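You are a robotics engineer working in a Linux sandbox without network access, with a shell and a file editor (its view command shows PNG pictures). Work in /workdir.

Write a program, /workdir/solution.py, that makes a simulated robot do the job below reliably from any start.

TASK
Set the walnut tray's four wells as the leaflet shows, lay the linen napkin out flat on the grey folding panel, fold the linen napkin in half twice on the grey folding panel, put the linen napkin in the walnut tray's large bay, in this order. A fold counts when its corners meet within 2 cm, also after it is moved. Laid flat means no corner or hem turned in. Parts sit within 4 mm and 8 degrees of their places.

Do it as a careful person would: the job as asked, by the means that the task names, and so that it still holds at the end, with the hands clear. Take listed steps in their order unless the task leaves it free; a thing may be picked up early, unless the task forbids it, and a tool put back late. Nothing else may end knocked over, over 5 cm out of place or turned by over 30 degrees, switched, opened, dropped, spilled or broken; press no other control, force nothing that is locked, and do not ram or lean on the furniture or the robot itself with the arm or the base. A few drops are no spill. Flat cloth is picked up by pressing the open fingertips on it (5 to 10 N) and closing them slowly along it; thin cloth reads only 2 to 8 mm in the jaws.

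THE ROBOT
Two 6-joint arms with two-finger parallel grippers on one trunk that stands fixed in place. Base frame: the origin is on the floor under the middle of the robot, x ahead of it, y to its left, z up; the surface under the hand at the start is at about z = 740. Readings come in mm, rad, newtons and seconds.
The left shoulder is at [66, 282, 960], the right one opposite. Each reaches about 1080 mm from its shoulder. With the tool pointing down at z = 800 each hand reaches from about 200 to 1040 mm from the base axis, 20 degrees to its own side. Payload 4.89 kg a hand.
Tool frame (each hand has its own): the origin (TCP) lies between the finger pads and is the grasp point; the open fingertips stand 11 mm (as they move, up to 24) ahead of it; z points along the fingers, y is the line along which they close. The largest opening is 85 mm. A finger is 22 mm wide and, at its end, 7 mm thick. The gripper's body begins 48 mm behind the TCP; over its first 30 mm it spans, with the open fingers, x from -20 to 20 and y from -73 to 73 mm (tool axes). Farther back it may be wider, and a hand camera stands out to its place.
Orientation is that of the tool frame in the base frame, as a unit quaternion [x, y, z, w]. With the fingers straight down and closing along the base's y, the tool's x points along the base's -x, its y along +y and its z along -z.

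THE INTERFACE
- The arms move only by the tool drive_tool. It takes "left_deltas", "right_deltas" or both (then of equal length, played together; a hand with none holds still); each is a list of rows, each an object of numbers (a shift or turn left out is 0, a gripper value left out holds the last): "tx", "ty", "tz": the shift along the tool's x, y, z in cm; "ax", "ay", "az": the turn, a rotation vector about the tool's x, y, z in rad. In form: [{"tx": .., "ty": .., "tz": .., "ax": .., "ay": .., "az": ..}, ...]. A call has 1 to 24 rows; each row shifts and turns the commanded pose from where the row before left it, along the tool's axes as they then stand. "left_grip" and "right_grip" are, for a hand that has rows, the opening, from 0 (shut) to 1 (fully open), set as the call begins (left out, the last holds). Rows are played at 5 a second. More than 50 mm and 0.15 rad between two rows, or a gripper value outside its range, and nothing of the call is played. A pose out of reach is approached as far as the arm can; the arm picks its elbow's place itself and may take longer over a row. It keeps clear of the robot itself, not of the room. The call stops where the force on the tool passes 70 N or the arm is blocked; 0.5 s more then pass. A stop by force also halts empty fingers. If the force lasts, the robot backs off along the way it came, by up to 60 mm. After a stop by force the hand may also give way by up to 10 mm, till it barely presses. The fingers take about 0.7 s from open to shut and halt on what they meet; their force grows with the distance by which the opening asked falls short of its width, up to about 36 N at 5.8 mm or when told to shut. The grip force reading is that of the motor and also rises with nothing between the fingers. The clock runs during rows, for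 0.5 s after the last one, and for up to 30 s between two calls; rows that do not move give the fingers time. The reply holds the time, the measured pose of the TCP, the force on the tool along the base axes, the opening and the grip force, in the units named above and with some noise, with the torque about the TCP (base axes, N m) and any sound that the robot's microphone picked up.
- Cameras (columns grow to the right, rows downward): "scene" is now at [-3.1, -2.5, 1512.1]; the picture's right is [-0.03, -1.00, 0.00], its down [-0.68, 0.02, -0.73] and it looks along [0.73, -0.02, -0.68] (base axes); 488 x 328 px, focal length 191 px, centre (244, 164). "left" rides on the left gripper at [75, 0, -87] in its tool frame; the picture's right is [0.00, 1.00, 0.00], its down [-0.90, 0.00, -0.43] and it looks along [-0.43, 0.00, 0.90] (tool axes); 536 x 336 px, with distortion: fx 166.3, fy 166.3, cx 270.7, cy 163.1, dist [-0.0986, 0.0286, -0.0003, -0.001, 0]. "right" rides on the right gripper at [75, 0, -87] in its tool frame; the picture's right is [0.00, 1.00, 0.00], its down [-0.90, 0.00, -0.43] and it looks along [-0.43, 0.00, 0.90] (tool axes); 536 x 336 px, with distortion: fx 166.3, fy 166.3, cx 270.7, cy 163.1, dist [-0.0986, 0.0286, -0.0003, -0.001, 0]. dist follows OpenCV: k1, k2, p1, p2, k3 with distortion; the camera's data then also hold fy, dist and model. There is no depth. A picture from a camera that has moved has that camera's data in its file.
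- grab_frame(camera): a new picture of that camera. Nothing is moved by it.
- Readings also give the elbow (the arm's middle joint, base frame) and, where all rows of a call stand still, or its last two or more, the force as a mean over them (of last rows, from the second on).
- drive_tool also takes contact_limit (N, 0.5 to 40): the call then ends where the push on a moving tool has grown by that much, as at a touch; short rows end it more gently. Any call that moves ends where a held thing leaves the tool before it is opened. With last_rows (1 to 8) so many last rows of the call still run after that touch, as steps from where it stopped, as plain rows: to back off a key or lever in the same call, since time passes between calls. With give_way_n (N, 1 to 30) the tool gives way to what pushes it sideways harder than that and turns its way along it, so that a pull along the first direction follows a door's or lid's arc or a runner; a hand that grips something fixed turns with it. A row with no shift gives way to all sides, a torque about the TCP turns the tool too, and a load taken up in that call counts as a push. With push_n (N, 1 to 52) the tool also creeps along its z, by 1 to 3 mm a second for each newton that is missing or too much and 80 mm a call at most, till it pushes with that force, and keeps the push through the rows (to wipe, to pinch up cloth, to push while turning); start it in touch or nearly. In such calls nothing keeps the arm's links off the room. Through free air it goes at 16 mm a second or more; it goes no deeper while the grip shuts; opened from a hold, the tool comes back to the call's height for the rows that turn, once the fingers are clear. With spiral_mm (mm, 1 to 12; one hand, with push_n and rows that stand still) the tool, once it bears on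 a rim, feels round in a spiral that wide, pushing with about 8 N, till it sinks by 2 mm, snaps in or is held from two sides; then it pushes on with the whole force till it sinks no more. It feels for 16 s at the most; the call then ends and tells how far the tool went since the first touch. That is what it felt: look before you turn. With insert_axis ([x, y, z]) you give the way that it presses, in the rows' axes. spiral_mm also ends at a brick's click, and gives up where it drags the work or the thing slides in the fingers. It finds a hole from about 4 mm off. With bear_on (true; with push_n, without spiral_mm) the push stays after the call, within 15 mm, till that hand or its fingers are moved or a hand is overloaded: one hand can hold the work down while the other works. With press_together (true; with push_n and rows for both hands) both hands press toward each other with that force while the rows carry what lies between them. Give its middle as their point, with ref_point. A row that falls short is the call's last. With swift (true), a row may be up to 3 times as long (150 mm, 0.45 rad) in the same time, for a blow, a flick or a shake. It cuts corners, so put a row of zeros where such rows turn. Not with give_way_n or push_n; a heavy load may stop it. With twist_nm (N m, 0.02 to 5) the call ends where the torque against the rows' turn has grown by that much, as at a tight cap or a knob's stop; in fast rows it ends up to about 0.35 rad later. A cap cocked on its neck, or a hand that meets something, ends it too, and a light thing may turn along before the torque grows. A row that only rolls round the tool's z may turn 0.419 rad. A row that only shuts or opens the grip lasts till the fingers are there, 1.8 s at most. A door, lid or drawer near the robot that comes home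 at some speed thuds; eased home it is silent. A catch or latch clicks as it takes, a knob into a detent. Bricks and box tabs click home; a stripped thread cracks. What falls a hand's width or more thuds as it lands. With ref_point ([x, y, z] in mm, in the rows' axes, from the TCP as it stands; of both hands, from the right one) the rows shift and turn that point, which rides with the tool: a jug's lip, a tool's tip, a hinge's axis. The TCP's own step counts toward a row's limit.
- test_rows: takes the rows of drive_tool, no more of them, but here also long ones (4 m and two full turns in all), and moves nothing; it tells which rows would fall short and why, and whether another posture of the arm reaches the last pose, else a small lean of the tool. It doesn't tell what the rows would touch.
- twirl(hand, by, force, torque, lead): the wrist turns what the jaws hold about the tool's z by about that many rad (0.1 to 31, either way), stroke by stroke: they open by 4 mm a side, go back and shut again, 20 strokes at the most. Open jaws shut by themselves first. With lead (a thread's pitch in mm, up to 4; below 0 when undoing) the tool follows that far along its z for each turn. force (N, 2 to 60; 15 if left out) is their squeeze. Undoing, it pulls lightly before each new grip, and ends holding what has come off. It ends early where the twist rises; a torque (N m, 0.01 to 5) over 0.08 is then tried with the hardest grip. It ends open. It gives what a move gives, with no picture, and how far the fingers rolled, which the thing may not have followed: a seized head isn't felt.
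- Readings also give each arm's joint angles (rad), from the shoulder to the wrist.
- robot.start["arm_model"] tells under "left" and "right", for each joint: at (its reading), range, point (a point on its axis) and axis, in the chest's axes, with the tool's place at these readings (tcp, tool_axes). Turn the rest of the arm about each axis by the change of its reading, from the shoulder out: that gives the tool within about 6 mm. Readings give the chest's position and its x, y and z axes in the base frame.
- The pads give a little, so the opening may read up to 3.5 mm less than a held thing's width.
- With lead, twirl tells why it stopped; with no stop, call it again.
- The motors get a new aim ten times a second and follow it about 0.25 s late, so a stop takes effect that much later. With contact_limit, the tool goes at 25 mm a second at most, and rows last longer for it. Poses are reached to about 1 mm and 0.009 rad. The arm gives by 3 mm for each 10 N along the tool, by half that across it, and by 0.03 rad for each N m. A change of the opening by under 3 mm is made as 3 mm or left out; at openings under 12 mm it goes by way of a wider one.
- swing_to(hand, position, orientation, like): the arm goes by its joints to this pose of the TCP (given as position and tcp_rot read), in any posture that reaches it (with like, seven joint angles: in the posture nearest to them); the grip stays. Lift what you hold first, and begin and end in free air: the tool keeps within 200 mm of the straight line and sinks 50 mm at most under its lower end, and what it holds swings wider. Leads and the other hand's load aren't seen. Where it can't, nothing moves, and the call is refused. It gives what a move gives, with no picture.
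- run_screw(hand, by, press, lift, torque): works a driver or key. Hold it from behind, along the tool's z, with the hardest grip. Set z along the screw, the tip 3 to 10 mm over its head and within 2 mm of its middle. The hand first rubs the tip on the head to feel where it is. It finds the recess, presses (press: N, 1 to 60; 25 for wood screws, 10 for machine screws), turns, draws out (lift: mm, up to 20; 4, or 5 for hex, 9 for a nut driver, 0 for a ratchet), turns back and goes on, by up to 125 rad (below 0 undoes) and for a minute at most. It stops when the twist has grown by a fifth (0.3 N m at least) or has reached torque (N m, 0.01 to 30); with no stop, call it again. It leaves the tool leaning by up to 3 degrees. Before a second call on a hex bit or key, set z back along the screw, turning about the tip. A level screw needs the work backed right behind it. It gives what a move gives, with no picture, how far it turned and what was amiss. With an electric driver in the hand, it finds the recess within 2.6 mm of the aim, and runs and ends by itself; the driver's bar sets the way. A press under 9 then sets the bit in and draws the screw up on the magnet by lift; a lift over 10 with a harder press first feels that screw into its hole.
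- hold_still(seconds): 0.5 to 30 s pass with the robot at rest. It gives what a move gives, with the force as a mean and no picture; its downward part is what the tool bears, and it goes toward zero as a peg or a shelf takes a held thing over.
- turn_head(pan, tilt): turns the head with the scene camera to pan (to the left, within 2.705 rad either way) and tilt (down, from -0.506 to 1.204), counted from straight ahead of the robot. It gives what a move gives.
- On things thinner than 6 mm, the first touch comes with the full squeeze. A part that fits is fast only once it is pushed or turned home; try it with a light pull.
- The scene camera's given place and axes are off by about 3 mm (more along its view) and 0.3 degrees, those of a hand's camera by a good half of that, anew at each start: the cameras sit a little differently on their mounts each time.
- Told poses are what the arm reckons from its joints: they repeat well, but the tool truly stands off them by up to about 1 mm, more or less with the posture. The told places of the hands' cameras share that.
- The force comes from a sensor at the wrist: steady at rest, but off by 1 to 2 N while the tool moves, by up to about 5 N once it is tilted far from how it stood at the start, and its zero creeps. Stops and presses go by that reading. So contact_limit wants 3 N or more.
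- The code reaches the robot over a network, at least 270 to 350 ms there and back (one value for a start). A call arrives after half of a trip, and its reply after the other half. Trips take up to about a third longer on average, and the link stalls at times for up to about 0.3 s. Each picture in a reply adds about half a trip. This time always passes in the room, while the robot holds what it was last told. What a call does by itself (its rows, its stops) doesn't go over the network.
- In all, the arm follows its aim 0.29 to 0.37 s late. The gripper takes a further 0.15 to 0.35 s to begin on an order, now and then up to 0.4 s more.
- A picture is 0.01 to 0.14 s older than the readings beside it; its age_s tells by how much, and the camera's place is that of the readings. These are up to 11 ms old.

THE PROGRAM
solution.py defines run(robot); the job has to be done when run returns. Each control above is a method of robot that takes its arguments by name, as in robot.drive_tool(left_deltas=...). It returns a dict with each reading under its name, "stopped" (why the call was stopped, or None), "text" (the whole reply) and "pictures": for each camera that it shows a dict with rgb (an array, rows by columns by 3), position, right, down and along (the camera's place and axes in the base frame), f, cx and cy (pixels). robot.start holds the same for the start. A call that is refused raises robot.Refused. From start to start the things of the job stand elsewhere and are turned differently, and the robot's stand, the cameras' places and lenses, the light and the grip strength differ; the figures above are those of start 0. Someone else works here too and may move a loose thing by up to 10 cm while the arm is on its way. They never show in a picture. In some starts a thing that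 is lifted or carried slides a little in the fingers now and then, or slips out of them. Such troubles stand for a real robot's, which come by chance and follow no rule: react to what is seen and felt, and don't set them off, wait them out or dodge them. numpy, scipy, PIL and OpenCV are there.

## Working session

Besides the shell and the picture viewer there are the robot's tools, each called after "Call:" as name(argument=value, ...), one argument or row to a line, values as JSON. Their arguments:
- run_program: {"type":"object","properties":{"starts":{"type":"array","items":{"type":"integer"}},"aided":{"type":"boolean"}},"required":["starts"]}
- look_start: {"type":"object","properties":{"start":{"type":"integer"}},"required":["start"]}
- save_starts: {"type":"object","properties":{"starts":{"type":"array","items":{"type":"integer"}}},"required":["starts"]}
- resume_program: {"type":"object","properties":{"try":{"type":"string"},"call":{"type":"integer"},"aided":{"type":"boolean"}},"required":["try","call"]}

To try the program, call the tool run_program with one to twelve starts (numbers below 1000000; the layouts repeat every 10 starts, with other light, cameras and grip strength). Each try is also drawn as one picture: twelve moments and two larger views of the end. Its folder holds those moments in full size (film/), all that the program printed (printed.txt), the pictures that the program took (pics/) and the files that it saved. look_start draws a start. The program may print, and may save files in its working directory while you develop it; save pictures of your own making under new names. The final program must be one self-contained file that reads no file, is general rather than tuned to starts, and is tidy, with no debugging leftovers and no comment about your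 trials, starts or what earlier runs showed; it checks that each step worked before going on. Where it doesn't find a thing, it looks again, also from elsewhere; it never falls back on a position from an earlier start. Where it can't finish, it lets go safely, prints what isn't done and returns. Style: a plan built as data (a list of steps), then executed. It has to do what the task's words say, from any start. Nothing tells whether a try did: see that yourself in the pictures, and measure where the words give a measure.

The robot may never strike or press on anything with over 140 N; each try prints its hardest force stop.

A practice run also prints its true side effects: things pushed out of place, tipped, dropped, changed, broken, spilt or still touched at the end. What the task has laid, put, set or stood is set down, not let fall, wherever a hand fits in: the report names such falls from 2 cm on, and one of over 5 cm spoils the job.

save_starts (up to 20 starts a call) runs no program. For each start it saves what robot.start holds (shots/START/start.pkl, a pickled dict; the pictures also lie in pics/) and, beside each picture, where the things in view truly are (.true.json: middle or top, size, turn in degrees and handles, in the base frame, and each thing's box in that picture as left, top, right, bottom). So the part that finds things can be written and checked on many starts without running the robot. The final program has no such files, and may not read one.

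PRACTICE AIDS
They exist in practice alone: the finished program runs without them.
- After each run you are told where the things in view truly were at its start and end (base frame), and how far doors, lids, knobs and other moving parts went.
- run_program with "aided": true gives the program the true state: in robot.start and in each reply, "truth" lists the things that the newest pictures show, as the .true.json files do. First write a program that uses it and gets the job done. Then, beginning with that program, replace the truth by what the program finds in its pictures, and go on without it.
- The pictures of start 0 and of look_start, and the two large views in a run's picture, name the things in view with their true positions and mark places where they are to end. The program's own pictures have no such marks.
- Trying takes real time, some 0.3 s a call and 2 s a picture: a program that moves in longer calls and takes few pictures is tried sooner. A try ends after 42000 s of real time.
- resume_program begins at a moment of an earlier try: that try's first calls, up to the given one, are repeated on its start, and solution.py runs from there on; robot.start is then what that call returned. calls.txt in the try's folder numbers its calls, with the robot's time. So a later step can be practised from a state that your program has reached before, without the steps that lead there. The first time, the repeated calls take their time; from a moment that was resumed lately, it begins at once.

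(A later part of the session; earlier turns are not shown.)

```bash
cd /workdir && for i in 0 1 2 3 4; do echo "#### m$i"; cat dev/m$i.py; done
```

```text
#### m0

import os,re
def variant():
    m=re.search(r'start(\d+)',os.getcwd()); return int(m.group(1)) if m else 0
def nap(rig):
    r=rig.robot.grab_frame(camera='scene'); _take(r.get('truth')); return np.array(TRUTH['linen napkin']['own_corners'])[:,:2]
def state(rig,tag):
    C=nap(rig); n=TRUTH['linen napkin']; K=np.array(n['own_corners'])
    log(tag,str([[int(x) for x in c] for c in K]).replace(' ',''),f"{n['lies_open']:.2f}",n['top_z'],'d',str([round(np.linalg.norm(K[i]-K[j])) for i,j in((0,1),(1,2),(2,3),(3,0),(0,2),(1,3))])); return C
def snap(rig,tag,cams=HANDS):
    for c in cams:
        im=rig.robot.grab_frame(camera=c)['pictures'][c]['rgb']
        cv2.imwrite(f'v_{tag}_{c}.png',(im if c=='scene' else im[::-1,::-1])[...,::-1])
def quad(view,c,half=260,z=743):
    ch=Chart(view,np.array(c)-half,np.array(c)+half,z,1.5); m=ch.largest(ch.orange&~ch.wood|(ch.blue<-.45)&(ch.red>.1),9); pts=ch.xy[m]
    if len(pts)<100: return np.array(c)+75*np.array([[1,-1],[-1,-1],[-1,1],[1,1.]])
    _,_,t=cv2.minAreaRect(pts.astype(np.float32)); t=(t+45)%90-45
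    return np.array([pts[np.argmax(pts@toward(t+a))] for a in(-45,-135,135,45)])   # far right, near right, near left, far left
def topview(rig,tag,c,half=190,z=1100):
    rig.follow([{h:at_height(rig.pose(h),max(840,rig.pose(h).at[2])) for h in HANDS}],step=30)
    rig.travel({LEFT:Pose(np.array([600,330,930.]),tool_axes(0))},grip=85,clear=840)
    rig.travel({RIGHT:vantage(RIGHT,np.array(c)-(.2*(z-740),0),z,0)},grip=85,clear=840)
    v=rig.view(RIGHT); im=top(v,c[0]-half,c[0]+half,c[1]-half,c[1]+half,742,half/190)[...,::-1].copy()
    C=state(rig,tag)
    for i,p in enumerate(C): cv2.circle(im,(int((c[1]+half-p[1])*190/half),int((c[0]+half-p[0])*190/half)),2,[(0,0,255),(0,255,0),(255,0,0),(255,255,255)][i],-1)
    cv2.imwrite(f'v_{tag}_top.png',im)
    Q=quad(v,c); log('   quad',Q); return Q
def tips(rig,h): p=rig.pose(h); return p.at+24*p.axes[:,2]
def tip_pose(xy,height,axes):
    return Pose(point(xy,TABLE+height+11*abs(axes[2,0])+7*abs(axes[2,1]))-24.0*axes[:,2],axes)
def leaning(hand,xy,height,yaw,to=None,least=0):
    to=heading(xy-SHOULDER[hand][:2]) if to is None else to
    for lean in range(int(least),46):
        p=tip_pose(xy,height,tool_axes(yaw,lean,to))
        if reaches(hand,p): break
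    else: log('UNREACHABLE',hand,xy,height,yaw)
    return p
def level(hand,xy,yaw,least=0):
    return leaning(hand,xy,0,yaw,yaw if toward(yaw)@(xy-SHOULDER[hand][:2])>0 else yaw+180,least)
def shifted(p,v): return Pose(p.at+point(np.array(v,float),0.),p.axes)
def pinch(rig,poses,op=36,F=7,inward=None,steps=4):
    hs=list(poses)
    rig.travel({h:raised(p,35) for h,p in poses.items()},grip=op,clear=830)
    rig.follow([{h:raised(p,5) for h,p in poses.items()}],step=20)
    rig.stay(hs,5,push_n=F); z=[rig.pose(h).at[2]-poses[h].at[2] for h in hs]
    if inward is not None:
        for k in range(1,steps):
            rig.follow([{h:shifted(rig.pose(h),inward*op/2/steps*(2 if k==1 else 1)) for h in hs}],grip=op*(1-k/steps),push_n=F,settle=1)
    rig.stay(hs,3,grip=0,push_n=F); rig.stay(hs,1)
    log('pinch',[rig.opening(h) for h in hs],'dz',z,'moved',[rig.pose(h).at-poses[h].at for h in hs])
    return all(.7<rig.opening(h)<14 for h in hs)
def release(rig,hs,op=30,up=45):
    rig.stay(hs,1,grip=op); rig.follow([{h:Pose(rig.pose(h).at-up*rig.pose(h).axes[:,2],rig.pose(h).axes) for h in hs}],step=15)
def edge_pose(hand,xy,out,yaw,op=36,outside=3,least=0):
    return level(hand,xy-(op/2-outside)*out,yaw,least)
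def pair(mid,H,w,least=0,turn=0):
    u=toward(90+turn); mid=np.array(mid,float)
    return {LEFT:leaning(LEFT,mid+u*w/2,H,turn-90,turn,least),RIGHT:leaning(RIGHT,mid-u*w/2,H,turn+90,turn,least)}
def fetch(rig,back=70):
    rig.rest(RIGHT); C=state(rig,'start')
    for _ in range(3):
        A,B=C[1],C[2]
        if A[1]<20: break
        u=unit(B-A); out=across(u); p=A+28*u-back*out; q=p+(np.array([865.,-20])-A)
        P=leaning(LEFT,p,0,-60); Q=leaning(LEFT,q,0,-60)
        rig.travel({LEFT:raised(P,55)},grip=0); rig.move(LEFT,raised(P,14),step=15); rig.stay([LEFT],6,push_n=9); dz=rig.pose(LEFT).at[2]-P.at[2]
        rig.move(LEFT,raised(Q,dz),step=15,push_n=9); log('press',dz,'dragged',rig.pose(LEFT).at-Q.at,rig.force(LEFT)); rig.move(LEFT,raised(rig.pose(LEFT),50),step=25)
        C=state(rig,'slid')
    rig.travel({LEFT:vantage(LEFT,np.array([820,200.]),1020,0)},grip=85); snap(rig,'a0',[LEFT])
def take_corners(rig,y):
    for _ in range(3):
        C=nap(rig); A,B=C[1],C[2]; u=unit(B-A); out=across(u)
        if pinch(rig,{RIGHT:edge_pose(RIGHT,A+14*u,out,heading(u))}): break
        release(rig,[RIGHT])
    q=np.array([880.,y-170]); rig.move(RIGHT,raised(rig.pose(RIGHT),8),leaning(RIGHT,q,8,90),step=20)
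    for _ in range(3):
        C=state(rig,'pulled'); A,B=C[1],C[2]; u=unit(B-A); out=across(u)
        if pinch(rig,{LEFT:edge_pose(LEFT,B-14*u,out,heading(-u))}): break
        release(rig,[LEFT])
    snap(rig,'a1')
def lay(rig,y,V,w=270,x=650):
    m=(tips(rig,LEFT)+tips(rig,RIGHT))[:2]/2; t=heading(tips(rig,LEFT)-tips(rig,RIGHT))-90; w0=gap(tips(rig,LEFT),tips(rig,RIGHT)); log('w0',w0,t)
    rig.follow([{h:raised(rig.pose(h),20) for h in HANDS}],step=12)
    rig.follow([pair(m+(20,0),130,(w+w0)/2,turn=t/2),pair((920,y),310,w),pair((1020,y),305,w)],step=28,settle=8)
    state(rig,'hang')
    path=[((1005,290),(900,258),(840,195),(755,105),(702,50),(672,20),(658,8),(646,4)),
          ((1005,290),(860,255),(800,195),(740,105),(702,50),(672,20),(658,8),(646,4))][V]
    rig.follow([pair((a,y),H,w) for a,H in path],step=16); release(rig,HANDS,36)
def fold1(rig,C,op,lean):
    D,A,B,Cc=C; dl,dr=unit(B-Cc),unit(A-D); L,R=Cc+150*dl,D+150*dr; u=unit(L-R); t=heading(u)-90
    if not pinch(rig,{LEFT:level(LEFT,L-13*u,t-90),RIGHT:level(RIGHT,R+13*u,t+90)},op): raise Trouble('pinch')
    snap(rig,'b0'); m=(L+R)/2; w=gap(L,R)-26; y=m[1]; h=150-op/2
    rig.follow([pair(m,25,w,turn=t),pair(m,h+15,w,turn=t),pair((920,y),h+15,w)],step=18,settle=6); snap(rig,'b1',[LEFT]); state(rig,'hang')
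    rig.follow([pair((a,y),H,w,k*lean) for a,H,k in((900,h+6,0),(810,h-24,.3),(760,h-70,.6),(715,20,1),(695,4,1))],step=14)
    snap(rig,'b2',[LEFT]); release(rig,HANDS,14 if lean else 30)
def fold2(rig,Q,op,bias,stationary=True):
    far=(Q[0]+Q[3])/2; near=(Q[1]+Q[2])/2; out=unit(far-near); t=heading(out); v=across(out)
    if not pinch(rig,{RIGHT:edge_pose(RIGHT,far-bias*v*-1,out,t+90,op)},op,inward=-out if stationary else None): raise Trouble('pinch')
    if not pinch(rig,{LEFT:leaning(LEFT,near+18*out,0,t,t,30)},30): raise Trouble('pinch')
    snap(rig,'c0'); P={h:rig.pose(h) for h in HANDS}; h=135
    at=lambda s,H:{k:raised(shifted(p,s*v),H) for k,p in P.items()}
    rig.follow([at(0,25),at(0,h+18),at(130,h+18)],step=18,settle=6); snap(rig,'c1'); state(rig,'hang')
    rig.follow([at(s,H) for s,H in((110,h+8),(20,h-24),(-30,h-70),(-75,20),(-95,6))],step=14)
    snap(rig,'c2'); release(rig,HANDS,24)
def transfer(rig,Q,op=40):
    t=TRUTH['walnut tray']; tray=Tray(*t['centre'][:2],t['yaw']); bay=tray.place(Tray.BAY_MIDDLE); rig.rest(LEFT)
    u=unit(Q[0]-Q[1]); out=-across(u); yaw=heading(u); mid=(Q[0]+Q[1])/2
    if not pinch(rig,{RIGHT:edge_pose(RIGHT,mid,out,yaw,op,5)},op,inward=-out): return
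    snap(rig,'d0',[RIGHT]); m=tips(rig,RIGHT)[:2]
    go=wrapped(min((tray.turn+90*k for k in range(4)),key=lambda a:abs(wrapped(a+90)))); d=toward(go); y1=go+90
    P=lambda xy,H,yaw: leaning(RIGHT,np.array(xy),H,yaw)
    rig.move(RIGHT,P(m,15,yaw),P(m-15*out,80,yaw),P(m-50*out,160,yaw),step=18,settle=3); snap(rig,'d1',[RIGHT]); state(rig,'hang')
    rig.move(RIGHT,P(bay-150*d,160,y1),step=25,settle=4)
    rig.move(RIGHT,*[P(bay+u*d,H+7,y1) for u,H in((-130,135),(-45,100),(0,62),(40,22),(62,7))],step=14); snap(rig,'d3',[RIGHT]); release(rig,[RIGHT],30)
    topview(rig,'d4',bay,130,1000)
#### m1

def take_corners(rig,y):
    for _ in range(3):
        C=nap(rig); A,B=C[1],C[2]; u=unit(B-A); out=across(u)
        if pinch(rig,{RIGHT:edge_pose(RIGHT,A+14*u,out,heading(u))}): break
        release(rig,[RIGHT])
    q=np.array([880.,y-145]); rig.move(RIGHT,raised(rig.pose(RIGHT),8),leaning(RIGHT,q,8,90),step=20)
    for _ in range(3):
        C=state(rig,'pulled'); A,B=C[1],C[2]; u=unit(B-A); out=across(u)
        if pinch(rig,{LEFT:edge_pose(LEFT,B-14*u,out,heading(-u))}): break
        release(rig,[LEFT])
    snap(rig,'a1')
def lay(rig,y,V,w=270,x=650):
    m=(tips(rig,LEFT)+tips(rig,RIGHT))[:2]/2; t=heading(tips(rig,LEFT)-tips(rig,RIGHT))-90; w0=gap(tips(rig,LEFT),tips(rig,RIGHT)); log('w0',w0,t)
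    rig.follow([{h:raised(rig.pose(h),20) for h in HANDS}],step=12)
    rig.follow([pair(m+(20,0),130,(w+w0)/2,turn=t/2),pair((900,y),340,w)],step=28,settle=8); state(rig,'hang')
    P=pair((900,y),340,w)
    if V==0: rig.robot.hold_still(seconds=8); state(rig,'hang8')
    if V==1:
        for k in (280,286,274): rig.follow([pair((900,y),340,k)],settle=5); state(rig,f'w{k}'); log(rig.force(LEFT),rig.opening(LEFT),rig.opening(RIGHT))
    if V==2:
        for k in (40,0): rig.follow([{LEFT:raised(P[LEFT],k),RIGHT:raised(P[RIGHT],-k)}],settle=8); state(rig,f'tilt{k}')
    rig.follow([pair((1010,y),305,w)],step=28,settle=8); state(rig,'hang')
    path=((1000,290),(900,258),(840,195),(755,105),(702,50),(672,20),(658,8),(646,4))
    rig.follow([pair((a,y+(max(H-20,0)*.25 if V==3 else 0)*min(1,(1000-a)/100)),H,w) for a,H in path],step=16); release(rig,HANDS,36)
def fold2(rig,Q,F,both,lean=24,op=36):
    far=(Q[0]+Q[3])/2; near=(Q[1]+Q[2])/2; out=unit(far-near); t=heading(out); v=across(out)
    P={RIGHT:level(RIGHT,far-14*out,t),LEFT:leaning(LEFT,near+22*out,0,t,t,lean)}
    if both: ok=pinch(rig,P,op,F)
    else: ok=pinch(rig,{RIGHT:P[RIGHT]},op,F) and pinch(rig,{LEFT:P[LEFT]},op,10)
    if not ok: raise Trouble('pinch')
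    snap(rig,'c0'); P={h:rig.pose(h) for h in HANDS}; h=135
    at=lambda s,H:{k:raised(shifted(p,s*v),H) for k,p in P.items()}
    rig.follow([at(0,25),at(0,h+18),at(130,h+18)],step=18,settle=6); snap(rig,'c1'); state(rig,'hang'); log(rig.opening(LEFT),rig.opening(RIGHT))
    rig.follow([at(s,H) for s,H in((110,h+8),(20,h-24),(-30,h-70),(-75,20),(-95,8))],step=14)
    snap(rig,'c2'); state(rig,'down'); release(rig,HANDS,24)
def transfer(rig,Q,kind,op=36):
    t=TRUTH['walnut tray']; tray=Tray(*t['centre'][:2],t['yaw']); bay=tray.place(Tray.BAY_MIDDLE); rig.rest(LEFT)
    u=unit(Q[0]-Q[1]); out=-across(u); yaw=heading(u); mid=(Q[0]+Q[1])/2
    if kind==0: ok=pinch(rig,{RIGHT:raised(tip_pose(mid-(op/2-5)*out,0,tool_axes(yaw,9,heading(-out))),2)},op,12,inward=-out)
    else: ok=pinch(rig,{RIGHT:raised(tip_pose(mid-(op/2-5)*out,0,tool_axes(yaw,5,heading(-out))),2)},op,22)
    if not ok: return
    snap(rig,'d0',[RIGHT]); m=tips(rig,RIGHT)[:2]; state(rig,'pinched')
    go=wrapped(min((tray.turn+90*k for k in range(4)),key=lambda a:abs(wrapped(a+90)))); d=toward(go); y1=go+90
    P=lambda xy,H,yaw: leaning(RIGHT,np.array(xy),H,yaw)
    rig.move(RIGHT,P(m,15,yaw),P(m-15*out,80,yaw),P(m-50*out,160,yaw),step=18,settle=3); snap(rig,'d1',[RIGHT]); state(rig,'hang')
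    rig.move(RIGHT,P(bay-150*d,160,y1),step=25,settle=4)
    rig.move(RIGHT,*[P(bay+u*d,H+7,y1) for u,H in((-130,135),(-45,100),(0,62),(40,22),(66,7))],step=14); snap(rig,'d3',[RIGHT]); release(rig,[RIGHT],30)
    topview(rig,'d4',bay,130,1000)
def run(robot):
    rig=Rig(robot); y=TRUTH['grey folding panel']['top'][1]+25; V=variant()//10
    fetch(rig,35); take_corners(rig,y); lay(rig,y,V%4); topview(rig,'a3',(785,y))
    fold1(rig,nap(rig),36,0); Q=topview(rig,'b4',(760,y))
    fold2(rig,Q,[18,25][V%2],V//2%2); Q=topview(rig,'c4',(760,y-25),130,1000)
    transfer(rig,Q,V%2)
#### m2

def pinch(rig,poses,op=36,F=7,slow=0,tag=None):
    hs=list(poses)
    rig.travel({h:raised(p,35) for h,p in poses.items()},grip=op,clear=830)
    rig.follow([{h:raised(p,5) for h,p in poses.items()}],step=20)
    if tag: K0=nap(rig)
    rig.stay(hs,6,push_n=F); z=[rig.pose(h).at[2]-poses[h].at[2] for h in hs]
    if slow:
        for o in np.arange(op-slow,11,-slow): rig.stay(hs,1,grip=o,push_n=F)
    rig.stay(hs,3,grip=0,push_n=F); rig.stay(hs,1)
    log('pinch',op,F,slow,[rig.opening(h) for h in hs],'dz',z,[rig.pose(h).at[2]-poses[h].at[2] for h in hs],*(['drawn',str((nap(rig)-K0).astype(int).tolist()).replace(' ',''),TRUTH['linen napkin']['top_z']] if tag else []))
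    return all(.7<rig.opening(h)<14 for h in hs)
def fold1(rig,C,op,F,slow):
    D,A,B,Cc=C; dl,dr=unit(B-Cc),unit(A-D); L,R=Cc+153*dl,D+153*dr; u=unit(L-R); t=heading(u)-90
    if not pinch(rig,{LEFT:level(LEFT,L-14*u,t-90),RIGHT:level(RIGHT,R+14*u,t+90)},op,F,slow,1): raise Trouble('pinch')
    snap(rig,'b0'); m=(L+R)/2; w=gap(L,R)-28; y=m[1]; h=153-(op-20)/2
    rig.follow([pair(m,25,w,turn=t),pair(m,h+22,w,turn=t),pair((940,y),h+22,w)],step=18,settle=6); snap(rig,'b1',[LEFT]); state(rig,'hang'); log(rig.opening(LEFT),rig.opening(RIGHT))
    rig.follow([pair((a,y),H,w) for a,H in((925,h+10),(815,h-26),(765,h-75),(715,20),(695,4))],step=14)
    release(rig,HANDS,30)
def fold2(rig,Q,op,F,slow,lean=24):
    far=(Q[0]+Q[3])/2; near=(Q[1]+Q[2])/2; out=unit(far-near); t=heading(out); v=across(out)
    P={LEFT:leaning(LEFT,near+24*out,0,t,t,lean),RIGHT:level(RIGHT,far-16*out,t)}
    if not pinch(rig,P,op,F,slow,1): raise Trouble('pinch')
    snap(rig,'c0'); P={h:rig.pose(h) for h in HANDS}; h=155-(op-20)/2
    at=lambda s,H:{k:raised(shifted(p,s*v),H) for k,p in P.items()}
    rig.follow([at(0,25),at(0,h+28),at(140,h+28)],step=18,settle=6); snap(rig,'c1'); state(rig,'hang'); log(rig.opening(LEFT),rig.opening(RIGHT))
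    rig.follow([at(s,H) for s,H in((125,h+14),(20,h-26),(-30,h-75),(-75,20),(-95,8))],step=14)
    release(rig,HANDS,24)
def transfer(rig,Q,op,F,slow):
    t=TRUTH['walnut tray']; tray=Tray(*t['centre'][:2],t['yaw']); bay=tray.place(Tray.BAY_MIDDLE); rig.rest(LEFT)
    u=unit(Q[0]-Q[1]); out=-across(u); yaw=heading(u); mid=(Q[0]+Q[1])/2
    if not pinch(rig,{RIGHT:raised(tip_pose(mid-(op/2-5)*out,0,tool_axes(yaw,heading((op,3.5)),heading(-out))),3)},op,F,slow,1): return
    snap(rig,'d0',[RIGHT]); m=tips(rig,RIGHT)[:2]
    go=wrapped(min((tray.turn+90*k for k in range(4)),key=lambda a:abs(wrapped(a+90)))); d=toward(go); y1=go+90
    P=lambda xy,H,yaw: leaning(RIGHT,np.array(xy),H,yaw)
    rig.move(RIGHT,P(m,15,yaw),P(m-15*out,80,yaw),P(m-50*out,180,yaw),step=18,settle=3); snap(rig,'d1',[RIGHT]); state(rig,'hang'); log(rig.opening(RIGHT))
    rig.move(RIGHT,P(bay-160*d,180,y1),step=25,settle=4)
    rig.move(RIGHT,*[P(bay+u*d,H+7,y1) for u,H in((-140,150),(-45,110),(0,66),(42,22),(68,7))],step=14); release(rig,[RIGHT],30)
    topview(rig,'d4',bay,130,1000)
def run(robot):
    rig=Rig(robot); y=TRUTH['grey folding panel']['top'][1]+25; V=variant()//10; L=variant()%10==4
    fetch(rig,35); take_corners(rig,y); lay(rig,y,9); topview(rig,'a3',(785,y)); slow=[0,6][V//2%2]
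    fold1(rig,nap(rig),[44,56][V%2],[7,13][L],slow); Q=topview(rig,'b4',(760,y))
    fold2(rig,Q,[52,66][V%2],[15,23][L],slow); Q=topview(rig,'c4',(760,y-25),130,1000)
    transfer(rig,Q,[44,56][V%2],20,slow)
#### m3

def tp(xy,H,yaw,side=0,fwd=0,t=0):
    """tips at xy; leaning by side about the closing axis (toward yaw), then by fwd toward t"""
    ax=Rotation.from_rotvec(point(-across(toward(t)),0.)*math.radians(fwd)).as_matrix()@tool_axes(yaw,side)
    return tip_pose(np.array(xy,float),H,ax)
def fit_side(hand,xy,H,yaw,least,fwd=0):
    for s in range(least,46):
        if reaches(hand,tp(xy,H,yaw,s,fwd)): return s
    log('UNREACH',hand,xy); return 45
def fold1x(rig,C,yk,op=56,F=9):
    D,A,B,Cc=C; N,Fa=(A+B)/2,(D+Cc)/2; u=unit(Fa-N); t=heading(u); sl,sr=10,17
    ol,orr=14+11*math.sin(math.radians(sl))*0,14-5
    if not pinch(rig,{LEFT:tp(N+18*u,0,t,sl),RIGHT:tp(Fa-9*u,0,t,sr)},op,F,0,1): raise Trouble('pinch')
    L,R=(tips(rig,h)[:2] for h in HANDS); w=gap(L,R); h=153-(op-20)/2; x=628+18
    at=lambda y,H:{LEFT:tp((x,y),H,0,sl),RIGHT:tp((x+w,y),H,0,sr)}
    rig.follow([{LEFT:tp(L,H,t,sl),RIGHT:tp(R,H,t,sr)} for H in(25,h+22)]+[at(yk-260,h+22)],step=18,settle=6); state(rig,'hang')
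    rig.follow([at(yk+s,H) for s,H in((-245,h+10),(-135,h-26),(-85,h-75),(-35,20),(-15,4))],step=14)
    release(rig,HANDS,30)
def fold2m(rig,Q,op,F,pull):
    R0,L0=(Q[0]+Q[1])/2,(Q[2]+Q[3])/2; u=unit(L0-R0); t=heading(u)-90; s=13
    if not pinch(rig,{LEFT:tp(L0-20*u,0,t-90,s),RIGHT:tp(R0+20*u,0,t+90,s)},op,F,0,1): raise Trouble('pinch')
    snap(rig,'c0'); L,R=(tips(rig,h)[:2] for h in HANDS); w=gap(L,R)+pull; m=(L+R)/2; h=155-(op-20)/2
    at=lambda x,H:{LEFT:tp((x,m[1]+w/2),H,-90,s,max(0,(x-800)/8)),RIGHT:tp((x,m[1]-w/2),H,90,s,max(0,(x-800)/8))}
    rig.follow([at(m[0],25),at(m[0],h+28),at(900,h+28)],step=18,settle=6); snap(rig,'c1',[RIGHT]); state(rig,'hang'); log(rig.opening(LEFT),rig.opening(RIGHT),rig.force(LEFT))
    rig.follow([at(x,H) for x,H in((890,h+14),(785,h-26),(735,h-75),(690,20),(665,8))],step=14)
    release(rig,HANDS,20)
def fold2o(rig,Q,op,F):
    m=Q.mean(0); t=heading(Q[0]+Q[3]-Q[1]-Q[2]); h=155-(op-20)/2
    if not pinch(rig,{RIGHT:tp(m,0,t+90)},op,F,0,1): raise Trouble('pinch')
    snap(rig,'c0',[RIGHT]); at=lambda x,H:tp((x,m[1]),H,90,0,max(0,(x-800)/8))
    rig.move(RIGHT,at(m[0],25),at(m[0],h+38),at(900,h+38),step=18,settle=6); snap(rig,'c1',[RIGHT]); state(rig,'hang'); log(rig.opening(RIGHT))
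    rig.move(RIGHT,*[at(x,H) for x,H in((890,h+24),(785,h-20),(735,h-72),(690,20),(665,8))],step=14)
    release(rig,[RIGHT],24)
def fold2c(rig,Q,op,F,end):
    u=unit(Q[3]-Q[0]); t=heading(u)-90; out=toward(t); back=op/2-5
    L,R=Q[3]-22*u-back*out,Q[0]+16*u-back*out; sl=fit_side(LEFT,L,3,t-90,14); sr=fit_side(RIGHT,R,3,t+90,5)
    if not pinch(rig,{LEFT:tp(L,0,t-90,sl),RIGHT:tp(R,0,t+90,sr)},op,F,0,1): raise Trouble('pinch')
    snap(rig,'c0'); C=nap(rig); w=gap(L,R); un=unit(Q[2]-Q[1]); tn=heading(un)-90
    R1=(C[1]+C[2])/2+16*un+end*toward(tn); L1=R1+w*un
    def at(k,H,f):
        a=t+k*(tn-t); return {LEFT:tp(L+k*(L1-L),H,a-90,sl+k*(14-sl),f,a),RIGHT:tp(R+k*(R1-R),H,a+90,sr+k*(10-sr),f,a)}
    rig.follow([at(*p) for p in((.02,15,2),(.15,62,8),(.35,100,15),(.55,105,25),(.8,70,35))],step=14,settle=2); snap(rig,'c1',[RIGHT]); state(rig,'over'); log(rig.opening(LEFT),rig.opening(RIGHT))
    rig.follow([at(*p) for p in((.95,30,40),(1,12,40))],step=10); state(rig,'down'); log('tips',tips(rig,RIGHT))
    release(rig,HANDS,14)
def transfer2(rig,Q,kind,op=50,F=20):
    t=TRUTH['walnut tray']; tray=Tray(*t['centre'][:2],t['yaw']); bay=tray.place(Tray.BAY_MIDDLE); rig.rest(LEFT)
    C=nap(rig); k=np.argmin([gap(q,C.mean(0)) for q in Q]); m=Q.mean(0)
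    go=wrapped(min((tray.turn+90*k for k in range(4)),key=lambda a:abs(wrapped(a+90))))
    if kind=='corner':
        out=unit(Q[k]-m); p=C.mean(0); p=p+out*(np.max(C@out)-p@out); go-=45
        ramp=((-170,235),(-150,205),(-60,160),(0,105),(55,40),(88,8))
    else:
        a,b=(Q[0],Q[3]) if (k in(0,3))==(kind=='hems') else (Q[1],Q[2])
        out=across(unit(a-b)); out*=np.sign(out@(a-m)); p=(a+b)/2
        if kind=='hems': p=Q[k]+.3*(a+b-2*Q[k]); p=p+out*(np.max(C@out)-p@out)
        ramp=((-160,175),(-140,150),(-45,110),(0,66),(42,22),(66,7))
    side=min((90,-90),key=lambda s:abs(wrapped(heading(out)+s-20))+abs(wrapped(go+s-20))); yaw=heading(out)+side
    if not pinch(rig,{RIGHT:raised(tip_pose(p-(op/2-5)*out,0,tool_axes(yaw,heading((op,4.5)),heading(-out))),3)},op,F,0,1): return
    snap(rig,'d0',[RIGHT]); m=tips(rig,RIGHT)[:2]; d=toward(go); y1=go+side; state(rig,'pinched')
    P=lambda xy,H,yaw: leaning(RIGHT,np.array(xy),H,yaw); H0=ramp[0][1]+7
    rig.move(RIGHT,P(m,15,yaw),P(m-15*out,H0/2,yaw),P(m-H0/3*out,H0,yaw),step=18,settle=3); snap(rig,'d1',[RIGHT]); state(rig,'hang'); log(rig.opening(RIGHT))
    rig.move(RIGHT,P(bay+ramp[0][0]*d,H0,y1),step=25,settle=4)
    rig.move(RIGHT,*[P(bay+u*d,H+7,y1) for u,H in ramp[1:]],step=14); release(rig,[RIGHT],30)
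    topview(rig,'d4',bay,130,1000)
def run(robot):
    rig=Rig(robot); py=TRUTH['grey folding panel']['top'][1]; y=py+25; V=variant()//10; L=variant()%10==4
    fetch(rig,35); take_corners(rig,y); lay(rig,y,9); topview(rig,'a3',(785,y)); yk=min(py+198,30)
    fold1x(rig,nap(rig),yk); Q=topview(rig,'b4',(783,yk-75))
    if V%3==0: fold2m(rig,Q,60,20,[3,8][L])
    if V%3==1: fold2c(rig,Q,[36,48][L],20,12)
    if V%3==2: fold2o(rig,Q,[50,66][L],24)
    Q=topview(rig,'c4',(720,yk-75),130,1000)
    transfer2(rig,Q,['corner','hems'][V%2])
#### m4

def rel(rig,tag):
    nap(rig); n=TRUTH['linen napkin']; K=np.array(n['own_corners']); o=REF[0]; m=K[[0,2,3]].mean(0); r=K-m
    log(tag,'DABC out/side/z',str([[int(round(p[:2]@o)),int(round(p[:2]@across(o))),int(k[2]-740)] for p,k in zip(r,K)]).replace(' ',''),'top',n['top_z']-740,'max',round(max(np.linalg.norm(a-b) for a in K for b in K)),'2d',round(max(gap(a,b) for a in K for b in K)))
    return K
REF=[np.array([-1.,0])]
def pinch(rig,poses,op=36,F=7,slow=0,tag=None):
    hs=list(poses)
    rig.travel({h:raised(p,35) for h,p in poses.items()},grip=op,clear=830)
    rig.follow([{h:raised(p,5) for h,p in poses.items()}],step=20)
    if tag: K0=nap(rig)
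    rig.stay(hs,6,push_n=F); z=[rig.pose(h).at[2]-poses[h].at[2] for h in hs]
    if F>12: rig.stay(hs,1,grip=16,push_n=F); rig.stay(hs,2,push_n=6); rig.stay(hs,1,grip=0)
    else: rig.stay(hs,3,grip=0,push_n=F)
    rig.stay(hs,1)
    log('pinch',op,F,[rig.opening(h) for h in hs],'dz',z,[rig.pose(h).at[2]-poses[h].at[2] for h in hs],*(['drawn',str((nap(rig)-K0).astype(int).tolist()).replace(' ',''),TRUTH['linen napkin']['top_z']] if tag else []))
    return all(.7<rig.opening(h)<14 for h in hs)
def fold1x(rig,C,yk,op=56,F=9,bias=-2.5):
    D,A,B,Cc=C; N,Fa=(A+B)/2,(D+Cc)/2; u=unit(Fa-N); t=heading(u); sl,sr=10,17; N=N+bias*across(u); Fa=Fa+bias*across(u)
    if not pinch(rig,{LEFT:tp(N+18*u,0,t,sl),RIGHT:tp(Fa-9*u,0,t,sr)},op,F,0,1): raise Trouble('pinch')
    L,R=(tips(rig,h)[:2] for h in HANDS); w=gap(L,R); h=153-(op-20)/2; x=640+18
    at=lambda y,H:{LEFT:tp((x,y),H,0,sl),RIGHT:tp((x+w,y),H,0,sr+3*(H<150))}
    rig.follow([{LEFT:tp(L,H,t,sl),RIGHT:tp(R,H,t,sr)} for H in(25,h+22)]+[at(yk-260,h+22)],step=18,settle=6)
    rig.follow([at(yk+s,H) for s,H in((-245,h+10),(-135,h-26),(-85,h-75),(-35,20),(-15,4))],step=14)
    release(rig,HANDS,30)
def fold2m(rig,Q,op,F,pull,lean):
    R0,L0=(Q[0]+Q[1])/2,(Q[2]+Q[3])/2; u=unit(L0-R0); t=heading(u)-90; s=13
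    if not pinch(rig,{LEFT:tp(L0-20*u,0,t-90,s),RIGHT:tp(R0+20*u,0,t+90,s)},op,F,0,1): raise Trouble('pinch')
    snap(rig,'c0'); L,R=(tips(rig,h)[:2] for h in HANDS); w=gap(L,R)+pull; m=(L+R)/2; h=155-(op-20)/2
    at=lambda x,H,f=0:{LEFT:tp((x,m[1]+w/2),H,-90,s,-f*lean),RIGHT:tp((x,m[1]-w/2),H,90,s,-f*lean)}
    rig.follow([at(m[0],25),at(m[0],h+28),at(540,h+28)],step=18,settle=6); rel(rig,'hang')
    rig.follow([at(775+x,H,f) for x,H,f in((-225,h+14,0),(-120,h-26,.1),(-70,h-75,.5),(-25,20,1),(0,7,1))],step=14); rel(rig,'down')
    release(rig,HANDS,20)
def iron(rig,Q,floor=0):
    o=REF[0]; a,b=sorted(Q,key=lambda q:q@o)[:2]; m=(a+b)/2+12*o; yaw=min((heading(o),heading(-o)),key=lambda y:abs(wrapped(y)))
    for op,s in((60,-25),(60,25)):
        p=level(RIGHT,m+s*across(o),yaw); p=raised(p,floor-24+finger_length(op))
        rig.travel({RIGHT:raised(p,40)},grip=op,clear=810); rig.move(RIGHT,raised(p,10),step=10); rig.stay([RIGHT],5,push_n=7); rig.move(RIGHT,raised(p,40),step=20)
    rel(rig,'ironed')
def nudge(rig,Q,F,floor=0):
    C=nap(rig); d=(C[[0,2,3]].max(0)+C[[0,2,3]].min(0))/2-C[1]; p=C[1]+45*unit(Q.mean(0)-C[1]); log('want',d@REF[0],d@across(REF[0]))
    P=raised(level(RIGHT,p,0),floor); rig.travel({RIGHT:raised(P,40)},grip=0,clear=810); rig.move(RIGHT,raised(P,14),step=12); rig.stay([RIGHT],6,push_n=F)
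    rig.move(RIGHT,shifted(rig.pose(RIGHT),d),step=5,push_n=F); rig.move(RIGHT,raised(rig.pose(RIGHT),40),step=15); rel(rig,'nudged')
def transfer3(rig,Q,op,F,lean):
    t=TRUTH['walnut tray']; tray=Tray(*t['centre'][:2],t['yaw']); bay=tray.place(Tray.BAY_MIDDLE)
    go=wrapped(min((tray.turn+180*k for k in range(2)),key=lambda a:abs(wrapped(a+120))))
    out=-across(unit(Q[3]-Q[0])); p=(Q[0]+Q[3])/2
    ramp=((-160,175,0),(-140,150,0),(-45,110,.1),(0,66,.5),(42,22,1),(62,7,1)); side=90; yaw=heading(out)+side
    if not pinch(rig,{RIGHT:raised(tip_pose(p-(op/2-5)*out,0,tool_axes(yaw,heading((op,4.5)),heading(-out))),3)},op,F,0,1): raise Trouble('p')
    snap(rig,'d0',[RIGHT]); m=tips(rig,RIGHT)[:2]; d=toward(go); y1=go+side; rel(rig,'pinched')
    P=lambda xy,H,yaw,f=0: tp(xy,H,yaw,0,-f*lean,go); H0=ramp[0][1]+7
    rig.move(RIGHT,P(m,15,yaw),P(m-15*out,H0/2,yaw),P(m-H0/3*out,H0,yaw),step=18,settle=3); snap(rig,'d1',[RIGHT]); rel(rig,'hang')
    rig.move(RIGHT,P(bay+ramp[0][0]*d,H0,y1),step=25,settle=4); REF[0]=-d
    rig.move(RIGHT,*[P(bay+u*d,H+7,y1,f) for u,H,f in ramp[1:]],step=14); rel(rig,'down'); release(rig,[RIGHT],20)
    return bay
def run(robot):
    rig=Rig(robot); py=TRUTH['grey folding panel']['top'][1]; y=py+25; V=variant()//10; L=variant()%10==4
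    fetch(rig,35); take_corners(rig,y); lay(rig,y,9); topview(rig,'a3',(785,y)); yk=min(py+198,15)
    fold1x(rig,nap(rig),yk); Q=topview(rig,'b4',(790,yk-75))
    fold2m(rig,Q,[50,60,70][V%3],[16,21][L],4,30); Q=topview(rig,'c4',(720,yk-75),130,1000); rel(rig,'FOLD'); rig.rest(LEFT)
    if V%2: iron(rig,Q)
    nudge(rig,Q,[6,10][L]); Q=topview(rig,'c5',(720,yk-75),130,1000)
    bay=transfer3(rig,Q,[44,56][V//3%2],[16,21][L],35); Q=topview(rig,'d4',bay,130,1000); rel(rig,'TRAY')
    if V%2: iron(rig,Q,7)
    nudge(rig,Q,[6,10][L],7); topview(rig,'d5',bay,130,1000)
```

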